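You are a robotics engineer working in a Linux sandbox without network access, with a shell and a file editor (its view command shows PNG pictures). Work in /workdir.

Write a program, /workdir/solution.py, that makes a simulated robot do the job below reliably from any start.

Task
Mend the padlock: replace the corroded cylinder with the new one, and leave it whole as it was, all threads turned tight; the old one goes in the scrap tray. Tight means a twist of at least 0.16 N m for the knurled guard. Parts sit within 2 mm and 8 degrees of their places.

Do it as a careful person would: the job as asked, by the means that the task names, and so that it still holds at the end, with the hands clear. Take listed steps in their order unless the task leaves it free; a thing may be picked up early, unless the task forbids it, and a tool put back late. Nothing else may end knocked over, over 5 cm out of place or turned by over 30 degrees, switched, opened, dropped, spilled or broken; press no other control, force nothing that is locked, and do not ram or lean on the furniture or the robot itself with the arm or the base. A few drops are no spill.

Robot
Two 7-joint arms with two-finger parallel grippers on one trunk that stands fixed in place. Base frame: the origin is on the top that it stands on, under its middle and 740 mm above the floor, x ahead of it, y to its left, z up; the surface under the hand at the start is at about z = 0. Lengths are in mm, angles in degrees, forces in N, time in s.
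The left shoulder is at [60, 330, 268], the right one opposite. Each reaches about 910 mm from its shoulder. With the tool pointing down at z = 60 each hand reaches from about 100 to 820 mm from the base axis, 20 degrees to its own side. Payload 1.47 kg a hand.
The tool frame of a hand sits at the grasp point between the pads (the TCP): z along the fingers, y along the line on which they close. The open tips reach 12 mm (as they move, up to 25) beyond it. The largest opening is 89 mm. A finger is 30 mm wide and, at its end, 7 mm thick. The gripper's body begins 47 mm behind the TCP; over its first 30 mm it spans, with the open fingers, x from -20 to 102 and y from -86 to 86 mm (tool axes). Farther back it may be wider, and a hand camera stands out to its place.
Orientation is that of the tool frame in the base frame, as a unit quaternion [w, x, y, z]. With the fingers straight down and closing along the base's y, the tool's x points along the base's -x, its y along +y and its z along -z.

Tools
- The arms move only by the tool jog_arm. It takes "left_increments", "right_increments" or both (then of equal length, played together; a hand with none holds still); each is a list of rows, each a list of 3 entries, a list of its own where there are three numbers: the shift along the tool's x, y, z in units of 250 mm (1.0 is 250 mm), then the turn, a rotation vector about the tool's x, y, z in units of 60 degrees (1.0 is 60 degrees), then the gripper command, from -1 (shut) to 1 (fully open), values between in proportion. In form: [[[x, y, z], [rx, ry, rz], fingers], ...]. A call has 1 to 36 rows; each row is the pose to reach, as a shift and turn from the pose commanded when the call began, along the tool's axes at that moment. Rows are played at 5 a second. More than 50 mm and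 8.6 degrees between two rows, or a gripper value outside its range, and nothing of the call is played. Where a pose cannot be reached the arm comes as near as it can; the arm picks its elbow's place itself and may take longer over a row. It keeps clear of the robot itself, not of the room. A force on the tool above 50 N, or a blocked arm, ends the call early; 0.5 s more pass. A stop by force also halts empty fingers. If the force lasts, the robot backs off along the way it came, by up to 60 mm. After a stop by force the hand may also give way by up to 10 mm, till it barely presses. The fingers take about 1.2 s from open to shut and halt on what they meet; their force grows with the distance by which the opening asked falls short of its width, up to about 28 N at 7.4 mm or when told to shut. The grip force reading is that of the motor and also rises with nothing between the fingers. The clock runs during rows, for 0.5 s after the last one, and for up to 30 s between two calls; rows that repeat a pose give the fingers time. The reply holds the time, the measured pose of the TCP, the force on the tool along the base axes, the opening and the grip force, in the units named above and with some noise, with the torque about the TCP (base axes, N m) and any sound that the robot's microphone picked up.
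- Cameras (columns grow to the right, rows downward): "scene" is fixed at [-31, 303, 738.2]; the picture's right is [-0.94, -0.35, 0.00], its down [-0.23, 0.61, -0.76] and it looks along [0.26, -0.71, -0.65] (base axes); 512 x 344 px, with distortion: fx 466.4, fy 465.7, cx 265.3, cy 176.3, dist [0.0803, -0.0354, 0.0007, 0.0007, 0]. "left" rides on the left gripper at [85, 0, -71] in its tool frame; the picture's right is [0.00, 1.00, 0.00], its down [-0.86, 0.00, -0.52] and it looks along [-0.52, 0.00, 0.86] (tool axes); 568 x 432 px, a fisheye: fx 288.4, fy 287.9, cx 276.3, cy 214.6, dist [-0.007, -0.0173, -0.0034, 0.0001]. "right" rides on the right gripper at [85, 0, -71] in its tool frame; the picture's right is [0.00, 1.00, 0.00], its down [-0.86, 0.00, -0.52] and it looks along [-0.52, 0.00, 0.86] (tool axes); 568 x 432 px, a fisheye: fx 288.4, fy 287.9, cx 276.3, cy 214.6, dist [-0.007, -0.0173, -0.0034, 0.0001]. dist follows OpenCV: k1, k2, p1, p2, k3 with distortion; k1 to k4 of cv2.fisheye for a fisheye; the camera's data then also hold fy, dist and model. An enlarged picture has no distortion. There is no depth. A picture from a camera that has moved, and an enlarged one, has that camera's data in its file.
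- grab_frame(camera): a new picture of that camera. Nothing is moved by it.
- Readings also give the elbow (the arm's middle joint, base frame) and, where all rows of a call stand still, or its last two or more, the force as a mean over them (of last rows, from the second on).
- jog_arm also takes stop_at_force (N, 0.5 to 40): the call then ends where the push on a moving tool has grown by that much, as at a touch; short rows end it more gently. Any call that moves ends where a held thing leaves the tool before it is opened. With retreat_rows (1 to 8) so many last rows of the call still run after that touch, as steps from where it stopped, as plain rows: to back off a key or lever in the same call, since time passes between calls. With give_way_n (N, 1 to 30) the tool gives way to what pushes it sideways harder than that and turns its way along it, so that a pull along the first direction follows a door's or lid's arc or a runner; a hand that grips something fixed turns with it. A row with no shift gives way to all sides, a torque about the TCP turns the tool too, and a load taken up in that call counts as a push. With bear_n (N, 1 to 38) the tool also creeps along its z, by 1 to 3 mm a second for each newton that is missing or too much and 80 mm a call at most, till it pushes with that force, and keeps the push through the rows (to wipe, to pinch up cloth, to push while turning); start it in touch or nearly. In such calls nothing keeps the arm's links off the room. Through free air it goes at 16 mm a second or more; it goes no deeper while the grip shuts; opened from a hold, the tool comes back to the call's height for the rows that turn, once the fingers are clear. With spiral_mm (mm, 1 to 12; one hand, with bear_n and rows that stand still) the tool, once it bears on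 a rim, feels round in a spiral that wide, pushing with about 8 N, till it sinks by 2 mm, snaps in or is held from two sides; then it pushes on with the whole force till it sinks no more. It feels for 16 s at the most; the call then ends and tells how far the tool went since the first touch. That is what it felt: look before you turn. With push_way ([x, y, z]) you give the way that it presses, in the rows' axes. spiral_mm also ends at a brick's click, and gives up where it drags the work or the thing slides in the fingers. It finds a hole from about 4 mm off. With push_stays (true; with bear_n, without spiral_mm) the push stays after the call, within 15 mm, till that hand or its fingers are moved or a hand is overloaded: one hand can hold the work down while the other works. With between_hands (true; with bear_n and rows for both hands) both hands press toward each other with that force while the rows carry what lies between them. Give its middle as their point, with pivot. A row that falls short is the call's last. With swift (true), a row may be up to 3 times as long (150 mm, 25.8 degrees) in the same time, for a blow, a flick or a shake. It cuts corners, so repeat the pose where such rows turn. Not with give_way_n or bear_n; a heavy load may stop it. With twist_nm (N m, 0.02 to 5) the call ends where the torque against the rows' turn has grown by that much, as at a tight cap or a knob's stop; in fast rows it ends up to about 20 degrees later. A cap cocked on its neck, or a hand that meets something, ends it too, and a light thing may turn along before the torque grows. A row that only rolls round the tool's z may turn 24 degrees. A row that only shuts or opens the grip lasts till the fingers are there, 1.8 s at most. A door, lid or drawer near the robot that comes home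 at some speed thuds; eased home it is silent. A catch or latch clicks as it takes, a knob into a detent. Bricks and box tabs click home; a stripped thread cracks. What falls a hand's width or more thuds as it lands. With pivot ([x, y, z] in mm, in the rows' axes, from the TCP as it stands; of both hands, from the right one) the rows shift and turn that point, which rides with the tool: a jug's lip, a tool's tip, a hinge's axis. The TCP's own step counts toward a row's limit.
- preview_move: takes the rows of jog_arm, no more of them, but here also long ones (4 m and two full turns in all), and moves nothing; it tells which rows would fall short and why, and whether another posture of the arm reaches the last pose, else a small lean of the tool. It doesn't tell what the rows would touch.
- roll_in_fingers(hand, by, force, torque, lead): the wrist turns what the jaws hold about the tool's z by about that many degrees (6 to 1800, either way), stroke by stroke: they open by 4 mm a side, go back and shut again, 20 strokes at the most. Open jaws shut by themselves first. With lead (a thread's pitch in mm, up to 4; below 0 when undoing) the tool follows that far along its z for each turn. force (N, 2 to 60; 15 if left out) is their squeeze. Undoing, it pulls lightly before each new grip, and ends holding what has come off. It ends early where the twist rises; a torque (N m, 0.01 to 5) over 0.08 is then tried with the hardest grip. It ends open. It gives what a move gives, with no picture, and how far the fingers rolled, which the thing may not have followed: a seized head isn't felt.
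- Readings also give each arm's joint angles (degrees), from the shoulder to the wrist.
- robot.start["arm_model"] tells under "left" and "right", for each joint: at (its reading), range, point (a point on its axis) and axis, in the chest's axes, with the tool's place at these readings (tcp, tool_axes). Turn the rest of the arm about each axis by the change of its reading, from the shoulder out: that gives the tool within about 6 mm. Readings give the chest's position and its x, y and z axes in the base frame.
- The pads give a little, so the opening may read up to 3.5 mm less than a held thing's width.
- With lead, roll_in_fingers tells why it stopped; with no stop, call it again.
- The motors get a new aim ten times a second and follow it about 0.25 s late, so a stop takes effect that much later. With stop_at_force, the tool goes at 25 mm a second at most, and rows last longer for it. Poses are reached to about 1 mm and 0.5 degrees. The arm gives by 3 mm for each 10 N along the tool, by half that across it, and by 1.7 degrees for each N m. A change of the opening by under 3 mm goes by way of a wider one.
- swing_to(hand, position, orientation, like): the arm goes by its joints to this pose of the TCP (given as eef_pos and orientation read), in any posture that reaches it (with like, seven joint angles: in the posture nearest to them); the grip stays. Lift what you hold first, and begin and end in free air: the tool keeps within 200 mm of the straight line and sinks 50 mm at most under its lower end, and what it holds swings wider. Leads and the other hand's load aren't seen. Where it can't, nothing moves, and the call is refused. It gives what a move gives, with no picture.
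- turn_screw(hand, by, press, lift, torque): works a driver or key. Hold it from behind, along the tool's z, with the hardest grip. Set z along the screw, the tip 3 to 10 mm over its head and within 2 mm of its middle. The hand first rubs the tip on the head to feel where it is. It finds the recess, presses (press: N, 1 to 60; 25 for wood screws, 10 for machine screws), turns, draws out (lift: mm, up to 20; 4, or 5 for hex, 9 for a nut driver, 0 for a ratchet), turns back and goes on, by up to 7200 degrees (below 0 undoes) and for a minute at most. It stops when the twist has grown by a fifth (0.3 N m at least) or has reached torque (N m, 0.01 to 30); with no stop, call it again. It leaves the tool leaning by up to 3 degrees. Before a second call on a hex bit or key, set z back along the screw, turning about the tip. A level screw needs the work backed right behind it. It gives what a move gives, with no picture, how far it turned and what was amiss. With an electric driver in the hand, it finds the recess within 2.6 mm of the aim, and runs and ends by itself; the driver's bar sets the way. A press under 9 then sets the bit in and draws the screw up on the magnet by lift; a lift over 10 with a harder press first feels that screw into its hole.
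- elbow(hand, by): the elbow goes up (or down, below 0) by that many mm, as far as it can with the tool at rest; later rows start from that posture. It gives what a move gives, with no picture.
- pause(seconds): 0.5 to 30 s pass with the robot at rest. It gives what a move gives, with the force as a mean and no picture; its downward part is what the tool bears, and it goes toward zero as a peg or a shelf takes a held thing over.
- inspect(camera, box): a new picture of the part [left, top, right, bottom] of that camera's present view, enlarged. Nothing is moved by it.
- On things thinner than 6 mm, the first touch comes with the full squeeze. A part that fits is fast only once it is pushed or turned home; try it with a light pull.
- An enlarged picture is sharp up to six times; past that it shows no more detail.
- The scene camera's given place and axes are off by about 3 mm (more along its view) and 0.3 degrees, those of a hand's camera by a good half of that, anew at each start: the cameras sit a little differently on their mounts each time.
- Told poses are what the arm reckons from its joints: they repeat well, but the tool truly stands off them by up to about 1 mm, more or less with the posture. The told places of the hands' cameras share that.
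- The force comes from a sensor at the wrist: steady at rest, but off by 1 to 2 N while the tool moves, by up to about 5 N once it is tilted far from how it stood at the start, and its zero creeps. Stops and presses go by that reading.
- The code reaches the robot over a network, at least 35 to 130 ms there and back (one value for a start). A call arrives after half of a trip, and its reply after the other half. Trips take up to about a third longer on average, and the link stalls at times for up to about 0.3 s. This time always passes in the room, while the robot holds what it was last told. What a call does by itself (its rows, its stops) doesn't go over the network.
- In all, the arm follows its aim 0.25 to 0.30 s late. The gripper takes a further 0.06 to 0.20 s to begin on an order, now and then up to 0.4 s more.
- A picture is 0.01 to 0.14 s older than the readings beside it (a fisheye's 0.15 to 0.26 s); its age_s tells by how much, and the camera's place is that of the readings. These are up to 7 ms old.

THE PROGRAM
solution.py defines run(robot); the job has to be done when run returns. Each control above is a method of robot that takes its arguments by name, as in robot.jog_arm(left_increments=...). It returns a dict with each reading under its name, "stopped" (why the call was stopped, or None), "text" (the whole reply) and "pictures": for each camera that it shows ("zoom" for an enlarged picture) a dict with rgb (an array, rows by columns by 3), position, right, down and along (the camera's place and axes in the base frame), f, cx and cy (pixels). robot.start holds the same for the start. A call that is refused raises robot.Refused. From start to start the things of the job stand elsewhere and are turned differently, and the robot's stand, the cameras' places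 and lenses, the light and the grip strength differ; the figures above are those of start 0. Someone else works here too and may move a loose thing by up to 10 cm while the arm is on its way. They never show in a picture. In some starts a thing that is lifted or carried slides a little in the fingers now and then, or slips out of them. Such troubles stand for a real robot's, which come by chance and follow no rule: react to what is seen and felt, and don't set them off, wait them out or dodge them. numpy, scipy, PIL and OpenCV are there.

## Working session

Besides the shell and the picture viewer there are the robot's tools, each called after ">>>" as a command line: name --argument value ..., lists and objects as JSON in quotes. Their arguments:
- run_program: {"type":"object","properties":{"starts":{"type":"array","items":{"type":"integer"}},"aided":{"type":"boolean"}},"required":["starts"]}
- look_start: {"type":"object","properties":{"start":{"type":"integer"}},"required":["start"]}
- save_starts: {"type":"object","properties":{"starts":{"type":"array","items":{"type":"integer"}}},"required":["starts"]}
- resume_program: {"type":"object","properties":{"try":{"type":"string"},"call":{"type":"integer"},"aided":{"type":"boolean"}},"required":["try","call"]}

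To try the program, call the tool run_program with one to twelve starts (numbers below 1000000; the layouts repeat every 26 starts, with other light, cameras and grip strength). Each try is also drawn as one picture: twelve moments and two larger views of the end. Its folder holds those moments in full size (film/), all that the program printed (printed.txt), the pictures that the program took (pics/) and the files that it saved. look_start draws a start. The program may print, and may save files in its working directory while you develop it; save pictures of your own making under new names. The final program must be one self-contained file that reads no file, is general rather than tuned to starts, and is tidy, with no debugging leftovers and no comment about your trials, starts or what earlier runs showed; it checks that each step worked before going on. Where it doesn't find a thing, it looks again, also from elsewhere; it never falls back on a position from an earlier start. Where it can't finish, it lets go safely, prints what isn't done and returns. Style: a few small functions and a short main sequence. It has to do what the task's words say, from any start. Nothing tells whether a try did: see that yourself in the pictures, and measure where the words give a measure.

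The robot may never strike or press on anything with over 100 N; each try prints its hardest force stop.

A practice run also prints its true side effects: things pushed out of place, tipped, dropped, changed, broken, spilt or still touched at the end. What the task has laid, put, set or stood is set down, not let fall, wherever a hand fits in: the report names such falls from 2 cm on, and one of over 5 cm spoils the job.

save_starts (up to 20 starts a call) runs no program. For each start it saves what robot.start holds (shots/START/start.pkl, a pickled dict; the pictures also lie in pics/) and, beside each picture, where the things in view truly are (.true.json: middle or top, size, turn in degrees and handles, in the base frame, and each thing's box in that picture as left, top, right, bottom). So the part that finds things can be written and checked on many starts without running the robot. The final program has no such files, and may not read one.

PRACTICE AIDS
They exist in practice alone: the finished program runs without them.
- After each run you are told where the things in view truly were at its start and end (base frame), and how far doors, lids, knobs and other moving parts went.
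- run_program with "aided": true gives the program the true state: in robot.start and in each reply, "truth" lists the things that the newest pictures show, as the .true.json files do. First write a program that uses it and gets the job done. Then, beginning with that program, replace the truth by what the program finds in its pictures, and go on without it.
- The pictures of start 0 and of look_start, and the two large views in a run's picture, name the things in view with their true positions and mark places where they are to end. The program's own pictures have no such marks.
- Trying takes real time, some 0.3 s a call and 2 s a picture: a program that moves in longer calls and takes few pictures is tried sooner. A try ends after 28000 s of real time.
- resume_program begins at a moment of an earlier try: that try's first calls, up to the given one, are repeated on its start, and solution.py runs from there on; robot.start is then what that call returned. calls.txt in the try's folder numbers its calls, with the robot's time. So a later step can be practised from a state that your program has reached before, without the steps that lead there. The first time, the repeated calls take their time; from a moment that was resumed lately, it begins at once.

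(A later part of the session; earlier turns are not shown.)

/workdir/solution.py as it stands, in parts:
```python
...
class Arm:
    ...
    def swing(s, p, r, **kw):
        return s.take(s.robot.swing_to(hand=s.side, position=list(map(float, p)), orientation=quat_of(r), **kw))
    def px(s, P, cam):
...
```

View /workdir/dev/a.png

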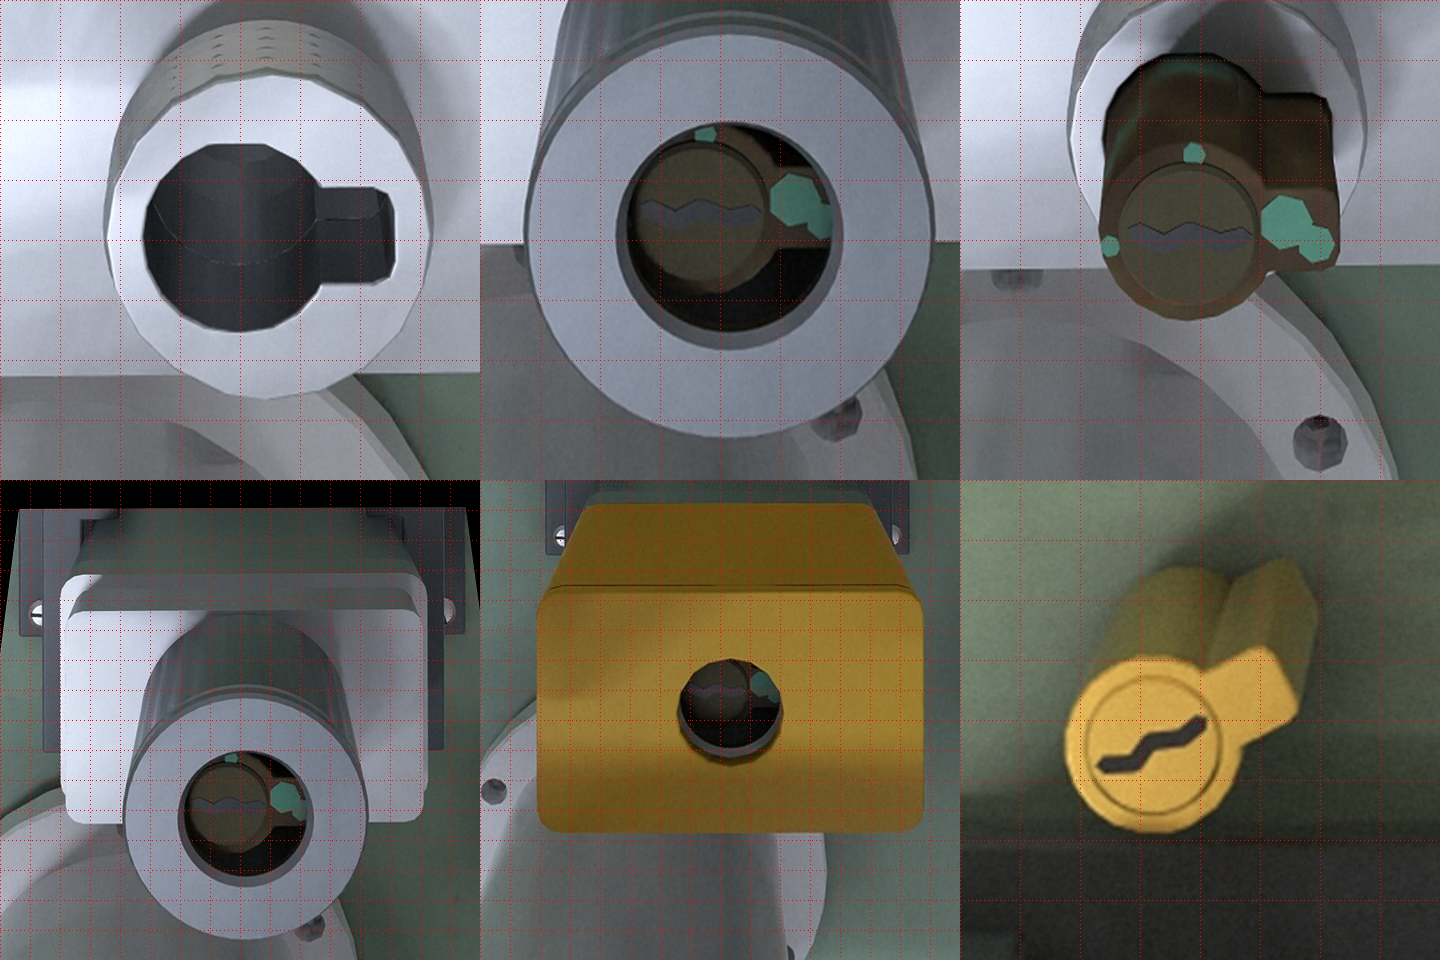

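```bash
cd /workdir
mkdir -p src; cat > dev/build.sh <<'E'
cd /workdir; cat src/[0-9]*.py > solution.py; python3 -c "import ast;ast.parse(open('solution.py').read())"
E
cat > src/1_shapes.py <<'E'
"""Mend the padlock with the right arm and its hand camera.

The cover and the guard come off and are stood on free table, the corroded cylinder goes into
the scrap tray, and the new cylinder, the guard and the cover go on. Things are found by colour
and measured by fitting their outlines to enlarged pictures. Poses are 4 x 4 matrices in the
base frame, in mm and degrees.
"""
from collections import namedtuple
from itertools import product

import cv2
import numpy as np
from numpy.linalg import inv, norm
from scipy import ndimage
from scipy.optimize import least_squares
from scipy.spatial.transform import Rotation

SHOULDER = np.array([60.0, -330.0, 268.0])
OPEN = 89.0
PITCH = 1.5
TIGHT = 0.16


class Stuck(Exception):
    """The job cannot go on."""


class Lost(Exception):
    """The part is not, or no longer, held as it should be."""


# ---------------------------------------------------------------- poses

def pose(at=(0, 0, 0), turn=(0, 0, 0)):
    """A shift and a rotation vector as a matrix."""
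    matrix = np.eye(4)
    matrix[:3, :3] = Rotation.from_rotvec(turn, degrees=True).as_matrix()
    matrix[:3, 3] = at
    return matrix


def about(axis, degrees):
    return pose(turn=np.eye(3)["xyz".index(axis)] * degrees)


def up(height):
    return pose((0, 0, height))


def downward(at, yaw, lean=0.0):
    """The tool pointing down, its camera's side toward yaw; a positive lean lowers that side."""
    return pose(at) @ about("z", yaw) @ about("y", lean) @ about("x", 180)


def moved(matrix, points):
    return np.asarray(points, float) @ matrix[:3, :3].T + matrix[:3, 3]


def turn_of(matrix):
    return Rotation.from_matrix(matrix[:3, :3]).as_rotvec(degrees=True)


def heading(vector):
    return np.degrees(np.arctan2(vector[1], vector[0]))


def wrapped(degrees):
    return (degrees + 180) % 360 - 180


def apart(a, b):
    """The distance and the angle between two poses."""
    return norm(a[:3, 3] - b[:3, 3]), norm(turn_of(inv(a) @ b))


# ---------------------------------------------------------------- shapes

def circle(radius, x=0.0, y=0.0, start=0.0, end=350.0, count=36):
    angles = np.radians(np.linspace(start, end, count))
    return np.c_[x + radius * np.cos(angles), y + radius * np.sin(angles)]


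def oblong(length, width, radius):
    x, y = length / 2 - radius, width / 2 - radius
    corners = ((x, y), (-x, y), (-x, -y), (x, -y))
    return np.vstack([circle(radius, *at, 90 * k, 90 * k + 90, 4) for k, at in enumerate(corners)])


def keyhole(radius, rib):
    """The cylinder's section: a round with a rib toward +x."""
    gap, end = np.degrees(np.arcsin(rib / radius)), radius + 2.5
    tip = [[end - 0.8, -rib], [end, 0.8 - rib], [end, rib - 0.8], [end - 0.8, rib]]
    return np.vstack([circle(radius, -2.5, 0, gap, 360 - gap, 28), tip])


def dotted(starts, ends, step=1.5):
    """Evenly spaced points on line segments, and the direction at each."""
    points, ways = [], []
    for a, b in zip(np.asarray(starts, float), np.asarray(ends, float)):
        count = max(1, round(norm(b - a) / step))
        points += [a + (b - a) * (k + 0.5) / count for k in range(count)]
        ways += [(b - a) / norm(b - a)] * count
    return np.array(points), np.array(ways)


def ring(outline, z):
    corners = np.c_[outline, np.full(len(outline), z)]
    return dotted(corners, np.roll(corners, -1, axis=0))


class Shape:
    """An upright prism with the rims of holes or bosses on its top and bottom."""

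    def __init__(self, outline, bottom, top, above=(), below=()):
        self.low = np.r_[outline.min(0), bottom]
        self.high = np.r_[outline.max(0), top]
        self.top, self.bottom = ring(outline, top), ring(outline, bottom)
        self.above = [ring(*rim) for rim in above]
        self.below = [ring(*rim) for rim in below]
        self.corners = np.vstack([self.top[0], self.bottom[0]])

    def edges(self, eye):
        """Points and directions of the edges seen from eye, in the shape's own frame."""
        points, ways = self.top
        facing = np.cross(eye - points, ways)[:, 2] > 0
        faces = ((self.top, self.above, eye[2] > self.high[2]),
                 (self.bottom, self.below, eye[2] < self.low[2]))
        seen = []
        for (dots, _), rims, shown in faces:
            seen += [(dots[facing | shown], ways[facing | shown])] + rims * bool(shown)
        side = np.cross(eye, points)[:, 2] / norm(points[:, :2] - eye[:2], axis=1)
        flanks = [side.argmin(), side.argmax()]
        seen.append(dotted(self.bottom[0][flanks], points[flanks]))
        return np.vstack([dots for dots, _ in seen]), np.vstack([way for _, way in seen])


def tip_reach(opening):
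    """How far the fingertips stand beyond the TCP; they swing on links."""
    return np.sqrt(55.0 ** 2 - (opening / 2 - 8.9) ** 2) - 30.0


class Fingers:
    """The outline of the open fingers as their camera sees it, in the tool frame."""

    @staticmethod
    def edges(_eye):
        lines = np.array([[[15, 3, -1.85], [15, 6, -1.85]], [[15, 7.7, -4], [15, 7.7, -15]],
                          [[10, 0, -2], [-7, 0, -2]], [[-14.3, 0, -7], [-14.3, 0, -28]]])
        lines = lines + [0, OPEN / 2 - 0.1, tip_reach(OPEN)]
        lines = np.vstack([lines, lines * [1, -1, 1]])
        return dotted(lines[:, 0], lines[:, 1], 0.7)


def hand_boxes(opening):
    """Boxes round the fingers, their links, the body, the camera and the wrist (tool frame)."""
    pad, tip = opening / 2, tip_reach(opening)
    boxes = [[[-20, -pad - 42, -90], [20, pad + 42, tip - 50]], [[-38, -62, -150], [38, 62, -70]],
             [[20, -24, -125], [104, 24, -47]], [[-52, -52, -300], [52, 52, -150]]]
    for side in (-1, 1):
        for thick, end in ((8, 0), (13, 18), (26, 36)):
            near, far = sorted((side * pad, side * (pad + thick)))
            boxes.append([[-15, near, tip - 55], [15, far, tip - end]])
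    return np.array(boxes, float)


# bite: how far the fingertips reach down a standing part; seat: its middle over the body's top
Part = namedtuple("Part", "name shape colour width bite seat")
CYLINDER = Shape(keyhole(7.5, 3.4), -17, 17, above=[(circle(5.7, -2.5), 17)])
COVER = Part("weather cover",
             Shape(oblong(64, 40, 4), -17, 17, above=[(circle(8.75), 17)],
                   below=[(oblong(60.6, 36.6, 2.5), -17)]), "yellow", 64, 22, 9)
GUARD = Part("knurled guard",
             Shape(circle(16.85), -11.5, 11.5, above=[(circle(9.45), 11.5)],
                   below=[(circle(13.6), -11.5)]), "dull", 34, 17, 11.5)
OLD = Part("corroded cylinder", CYLINDER, "dull", 20, 10.5, 3)
NEW = Part("new cylinder", CYLINDER, "yellow", 20, 10.5, 3)
TRAY = Part("scrap tray",
            Shape(oblong(110, 85, 9), -15, 15, above=[(oblong(104, 79, 6), 15)]), "red", 85, 0, 0)
BODY = Shape(oblong(60, 35.6, 3.5), -8, 0, above=[(circle(13.4), 8), (keyhole(7.95, 4), 8)])
BODY_TOP = 100.0


E
cat > src/2_view.py <<'E'
# ---------------------------------------------------------------- pictures

def in_the_way(eye, points, frame, boxes):
    """Which points lie behind boxes that are given in frame."""
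    start, ends = moved(inv(frame), eye), moved(inv(frame), points)
    cuts = (np.asarray(boxes)[:, :, None] - start) / (ends - start + 1e-9)
    enter, leave = cuts.min(1).max(2), cuts.max(1).min(2)
    return ((enter < leave) & (enter < 1) & (leave > 0)).any(0)


class View:
    """A picture with its camera; screens are (frame, boxes) of what may hide things in it."""

    def __init__(self, picture, offset, screens=()):
        self.picture, self.screens = picture, list(screens)
        self.eye = picture["position"] + offset
        self.axes = np.array([picture["right"], picture["down"], picture["along"]])
        self.image = cv2.GaussianBlur(16 * np.sqrt(picture["rgb"].astype("f4")), (0, 0), 0.9)

    def pixels(self, points):
        camera = self.picture
        rays = (points - self.eye) @ self.axes.T
        if camera.get("model") == "fisheye":
            off = norm(rays[..., :2], axis=-1, keepdims=True) + 1e-9
            angle = np.minimum(np.arctan2(off, rays[..., 2:]), 1.4)
            flat = rays[..., :2] / off * angle * np.polyval([*camera["dist"][::-1], 1], angle ** 2)
        else:
            flat = rays[..., :2] / np.maximum(rays[..., 2:], 1e-3)
        return flat * [camera["f"], camera.get("fy", camera["f"])] + [camera["cx"], camera["cy"]]

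    def scale(self, point):
        """Pixels for each mm at this point."""
        return self.picture["f"] / ((point - self.eye) @ self.axes[2])

    def shows(self, points):
        pixels = self.pixels(points)
        shown = ((pixels > 3) & (pixels < np.array(self.image.shape[1::-1]) - 4)).all(1)
        for frame, boxes in self.screens:
            shown &= ~in_the_way(self.eye, points, frame, boxes)
        return shown

    def outline(self, shape, at):
        """The shape's visible edge points (own frame), with their pixels and normals."""
        points, ways = shape.edges(moved(inv(at), self.eye))
        shown = self.shows(moved(at, points))
        points, ways = points[shown], ways[shown]
        pixels = self.pixels(moved(at, points))
        along = self.pixels(moved(at, points + 0.1 * ways)) - pixels
        return points, pixels, along[:, ::-1] * [1, -1] / (norm(along, axis=1)[:, None] + 1e-9)


def sample(image, pixels):
    """The image at pixels of any array shape, interpolated."""
    flat = pixels.reshape(len(pixels), -1, 2).astype("f4")
    values = cv2.remap(image, flat, None, cv2.INTER_LINEAR, borderMode=cv2.BORDER_REPLICATE)
    return values.reshape(*pixels.shape[:-1], -1)


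def nearest_edges(view, pixels, normals, window):
    """Offset and strength of the best edge on each normal."""
    steps = np.arange(-np.ceil(window) - 1, np.ceil(window) + 1.1, 0.5)
    along = normals[:, None, None, ::-1] * [1, -1] * np.arange(-2, 3)[:, None]
    probes = pixels[:, None, None] + normals[:, None, None] * steps[:, None, None] + along
    profile = sample(view.image, probes).mean(2)
    slope, steps = norm(profile[:, 2:] - profile[:, :-2], axis=2), steps[1:-1]
    best = np.clip((slope * np.exp(-(steps / window) ** 2)).argmax(1), 1, len(steps) - 2)
    before, peak, after = (slope[np.arange(len(best)), best + k] for k in (-1, 0, 1))
    bend = np.minimum(before - 2 * peak + after, -1e-6)
    return steps[best] + np.clip(0.25 * (before - after) / bend, -1, 1), peak


def scan(view, shape, guesses, offsets):
    """Each guess at the offset where its outline lies best on edges, best guess first."""
    blur = 0.45 * view.scale(guesses[0][:3, 3])
    soft = cv2.GaussianBlur(view.image, (0, 0), blur)
    gy, gx = np.array(np.gradient(soft, axis=(0, 1))) * blur
    tensor = np.dstack([(gx * gx).sum(2), 2 * (gx * gy).sum(2), (gy * gy).sum(2)])
    found = []
    for guess in guesses:
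        points, _, normals = (part[::2] for part in view.outline(shape, guess))
        if len(points) < 15:
            continue
        there = sample(tensor, view.pixels(moved(guess, points)[:, None] + offsets))
        weights = np.c_[normals[:, 0] ** 2, normals.prod(1), normals[:, 1] ** 2]
        across = np.sqrt(np.abs((there * weights[:, None]).sum(2)))
        along = np.sqrt(np.abs(there[..., 0] + there[..., 2] - across ** 2))
        score = ((across - along) / (across + along + 3)).mean(0)
        found.append((score.max(), pose(offsets[score.argmax()]) @ guess))
    return [at for _, at in sorted(found, key=lambda entry: -entry[0])]


def fit(view, shape, guess, play, frame=np.eye(4)):
    """Pull the outline onto the edges; play is the expected shift and turn along frame's axes.

    Gives the pose, and the share of the outline that then lies on an edge.
    """
    axes, play = frame[:3, :3], np.asarray(play, float)
    scale, change = view.scale(guess[:3, 3]), np.zeros(6)

    def placed(amounts):
        shift, turn = (amounts * play).reshape(2, 3) @ axes.T
        return pose(guess[:3, 3] + shift, turn) @ pose(-guess[:3, 3]) @ guess

    def misfit(amounts, points, targets, normals):
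        gaps = ((view.pixels(moved(placed(amounts), points)) - targets) * normals).sum(1)
        return np.r_[gaps / scale / 0.3, amounts * 0.5]

    for reach in (1.6, 1.0, 0.6, 0.4, 0.4):
        points, pixels, normals = view.outline(shape, placed(change))
        if len(points) < 30:
            return guess, 0.0
        offsets, strength = nearest_edges(view, pixels, normals, max(1.5, reach * scale))
        real = strength > 1.5
        matches = points[real], (pixels + normals * offsets[:, None])[real], normals[real]
        change = least_squares(misfit, change, args=matches, loss="cauchy", f_scale=reach).x
    _, pixels, normals = view.outline(shape, placed(change))
    offsets, strength = nearest_edges(view, pixels, normals, max(4.0, 1.2 * scale))
    return placed(change), np.mean((strength > 2) & (abs(offsets) < max(1.0, 0.3 * scale)))


def grid(reach, step, axes=np.eye(3)[:2]):
    """Offsets in the plane of two axes."""
    steps = np.arange(-reach, reach + step / 2, step)
    return np.array(list(product(steps, steps))) @ axes


def measure(view, shape, guesses, offsets, play, frame=np.eye(4)):
    """The best fit that starts from the most promising guesses: pose and share on edges."""
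    fits = [fit(view, shape, at, play, frame) for at in scan(view, shape, guesses, offsets)[:4]]
    return max(fits, key=lambda entry: entry[1], default=(guesses[0], 0.0))


E
cat > dev/t1.py <<'E'
import sys,pickle,time; sys.path.insert(0,'.')
from solution import *
np.set_printoptions(suppress=True,precision=2)
def tool(o):
    q=o['q']; T=pose(o['p']); T[:3,:3]=Rotation.from_quat([*q[1:],q[0]]).as_matrix(); return T
for s in (7,8,11,19):
    out,T=pickle.load(open(f'runs/010_start{s}/data.pkl','rb'))
    for o in [o for o in out if o['tag']=='fingers'][:3]:
        t=tool(o); v=View(o['pic'],0); t0=time.time()
        at,q=measure(v,Fingers,[t@pose(k*np.array([-.6,0,.8])) for k in (-4,0,4)],grid(5,.5,v.axes[:2]),[3,3,3,0,0,0],t)
        off=-(inv(t)@at)[:3,3]; print(s,o['side'],off,round(q,2),round(time.time()-t0,2))
    for o in out:
        t=tool(o); v=View(o['pic'],t[:3,:3]@off,[(t,hand_boxes(o['w'])[4:])]); t0=time.time()
        if o['tag']=='cover':
            at,q=measure(v,COVER.shape,[pose(np.add(T['weather cover']['centre'],[3,-2,0]),(0,0,k)) for k in (-95,-90,-85)],grid(6,1),[3,3,2,.1,.1,3])
        elif o['tag']=='cyl':
            at,q=measure(v,CYLINDER,[pose(np.add(T['new cylinder']['centre'],[3,-2,0]),(0,0,k)) for k in range(0,360,15)],grid(10,1),[3,3,1,.1,.1,10]); print(T['new cylinder']['centre'],T['new cylinder']['yaw'])
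        else: continue
        print('   ',o['tag'],at[:3,3],turn_of(at),round(q,2),round(time.time()-t0,2))
E
sh dev/build.sh; python3 dev/t1.py
```

```text
7 left [-2.51  0.06  1.66] 0.97 0.14
7 right [ 1.38 -2.9  -1.79] 1.0 0.1
7 right [ 1.42 -2.65 -1.76] 1.0 0.11
[161.0, -261.0, 17.0] -104.0
    cyl [ 156.76 -259.17    8.23] [   1.01   -0.62 -104.96] 0.89 0.25
    cover [ 197.95 -360.74  110.1 ] [  0.29  -0.26 -90.  ] 0.97 0.14
    cover [ 198.1  -361.87  109.79] [ -0.16  -0.36 -89.84] 0.86 0.16
    cover [ 196.75 -360.72  109.43] [  0.09  -0.01 -90.12] 0.91 0.14
    cover [ 197.86 -360.27  109.75] [  0.38  -0.48 -89.87] 0.87 0.15
    cover [ 198.22 -361.04  109.48] [  0.14  -0.69 -89.82] 0.94 0.14
    cover [ 196.99 -360.26  109.68] [  0.26  -0.19 -89.84] 0.92 0.15
8 left [ 0.   -0.71 -0.15] 0.98 0.12
8 right [ 0.48  1.54 -2.64] 0.99 0.11
8 right [ 0.89  1.87 -2.82] 1.0 0.11
[250.0, -301.0, 17.0] -63.0
    cyl [ 248.76 -300.85   15.04] [ -0.02   0.06 -63.19] 0.9 0.23
    cover [ 196.87 -309.96  109.18] [  0.1   -0.11 -90.14] 0.98 0.14
    cover [ 197.92 -307.95  108.6 ] [ -0.19  -0.11 -90.01] 0.9 0.13
    cover [ 198.84 -310.83  108.66] [  0.21   0.03 -90.16] 0.87 0.15
    cover [ 197.42 -310.21  109.44] [  0.34  -0.32 -90.14] 0.92 0.13
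    cover [ 197.48 -309.48  109.01] [  0.22  -0.49 -90.13] 0.96 0.14
    cover [ 198.2  -310.98  109.33] [  0.16  -0.14 -90.1 ] 0.91 0.14
11 left [-1.76  0.57  0.58] 0.91 0.16
11 right [-0.32  1.22 -0.35] 0.95 0.11
11 right [-0.43  1.24 -0.37] 1.0 0.1
[108.0, -243.0, 17.0] 16.0
    cyl [ 104.72 -241.06   11.81] [-0.01  0.   16.26] 0.69 0.21
    cover [ 197.91 -259.81  109.13] [  0.31  -0.33 -90.04] 0.97 0.13
    cover [ 197.08 -259.31  108.77] [ -0.28  -0.55 -89.88] 0.97 0.13
    cover [ 198.55 -258.93  109.42] [ -0.02   0.04 -90.18] 0.93 0.13
    cover [ 197.9  -259.7   109.05] [  0.45  -0.37 -89.98] 0.87 0.13
    cover [ 196.89 -259.7   108.59] [  0.12  -0.69 -89.92] 0.96 0.14
    cover [ 198.66 -259.65  109.04] [  0.19  -0.08 -89.89] 0.92 0.13
19 left [-0.94  0.45 -2.02] 1.0 0.1
19 right [-1.61 -0.31  2.14] 0.99 0.12
19 right [-1.69 -0.38  2.58] 1.0 0.12
[63.0, -205.0, 17.0] 80.0
    cyl [  60.36 -204.01   14.54] [ 0.19  0.32 79.16] 0.92 0.23
    cover [ 197.04 -259.97  108.05] [  0.24  -0.18 -90.26] 0.91 0.14
    cover [ 196.13 -258.96  107.94] [ -0.06  -0.28 -90.29] 0.85 0.15
    cover [ 198.78 -259.26  108.29] [  0.42  -0.5  -90.32] 0.89 0.13
    cover [ 197.37 -260.21  108.17] [  0.34  -0.37 -90.18] 0.9 0.14
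    cover [ 196.55 -259.99  108.33] [ -0.18  -0.73 -90.2 ] 0.96 0.14
    cover [ 198.26 -260.17  108.19] [  0.11  -0.28 -90.02] 0.93 0.14
```

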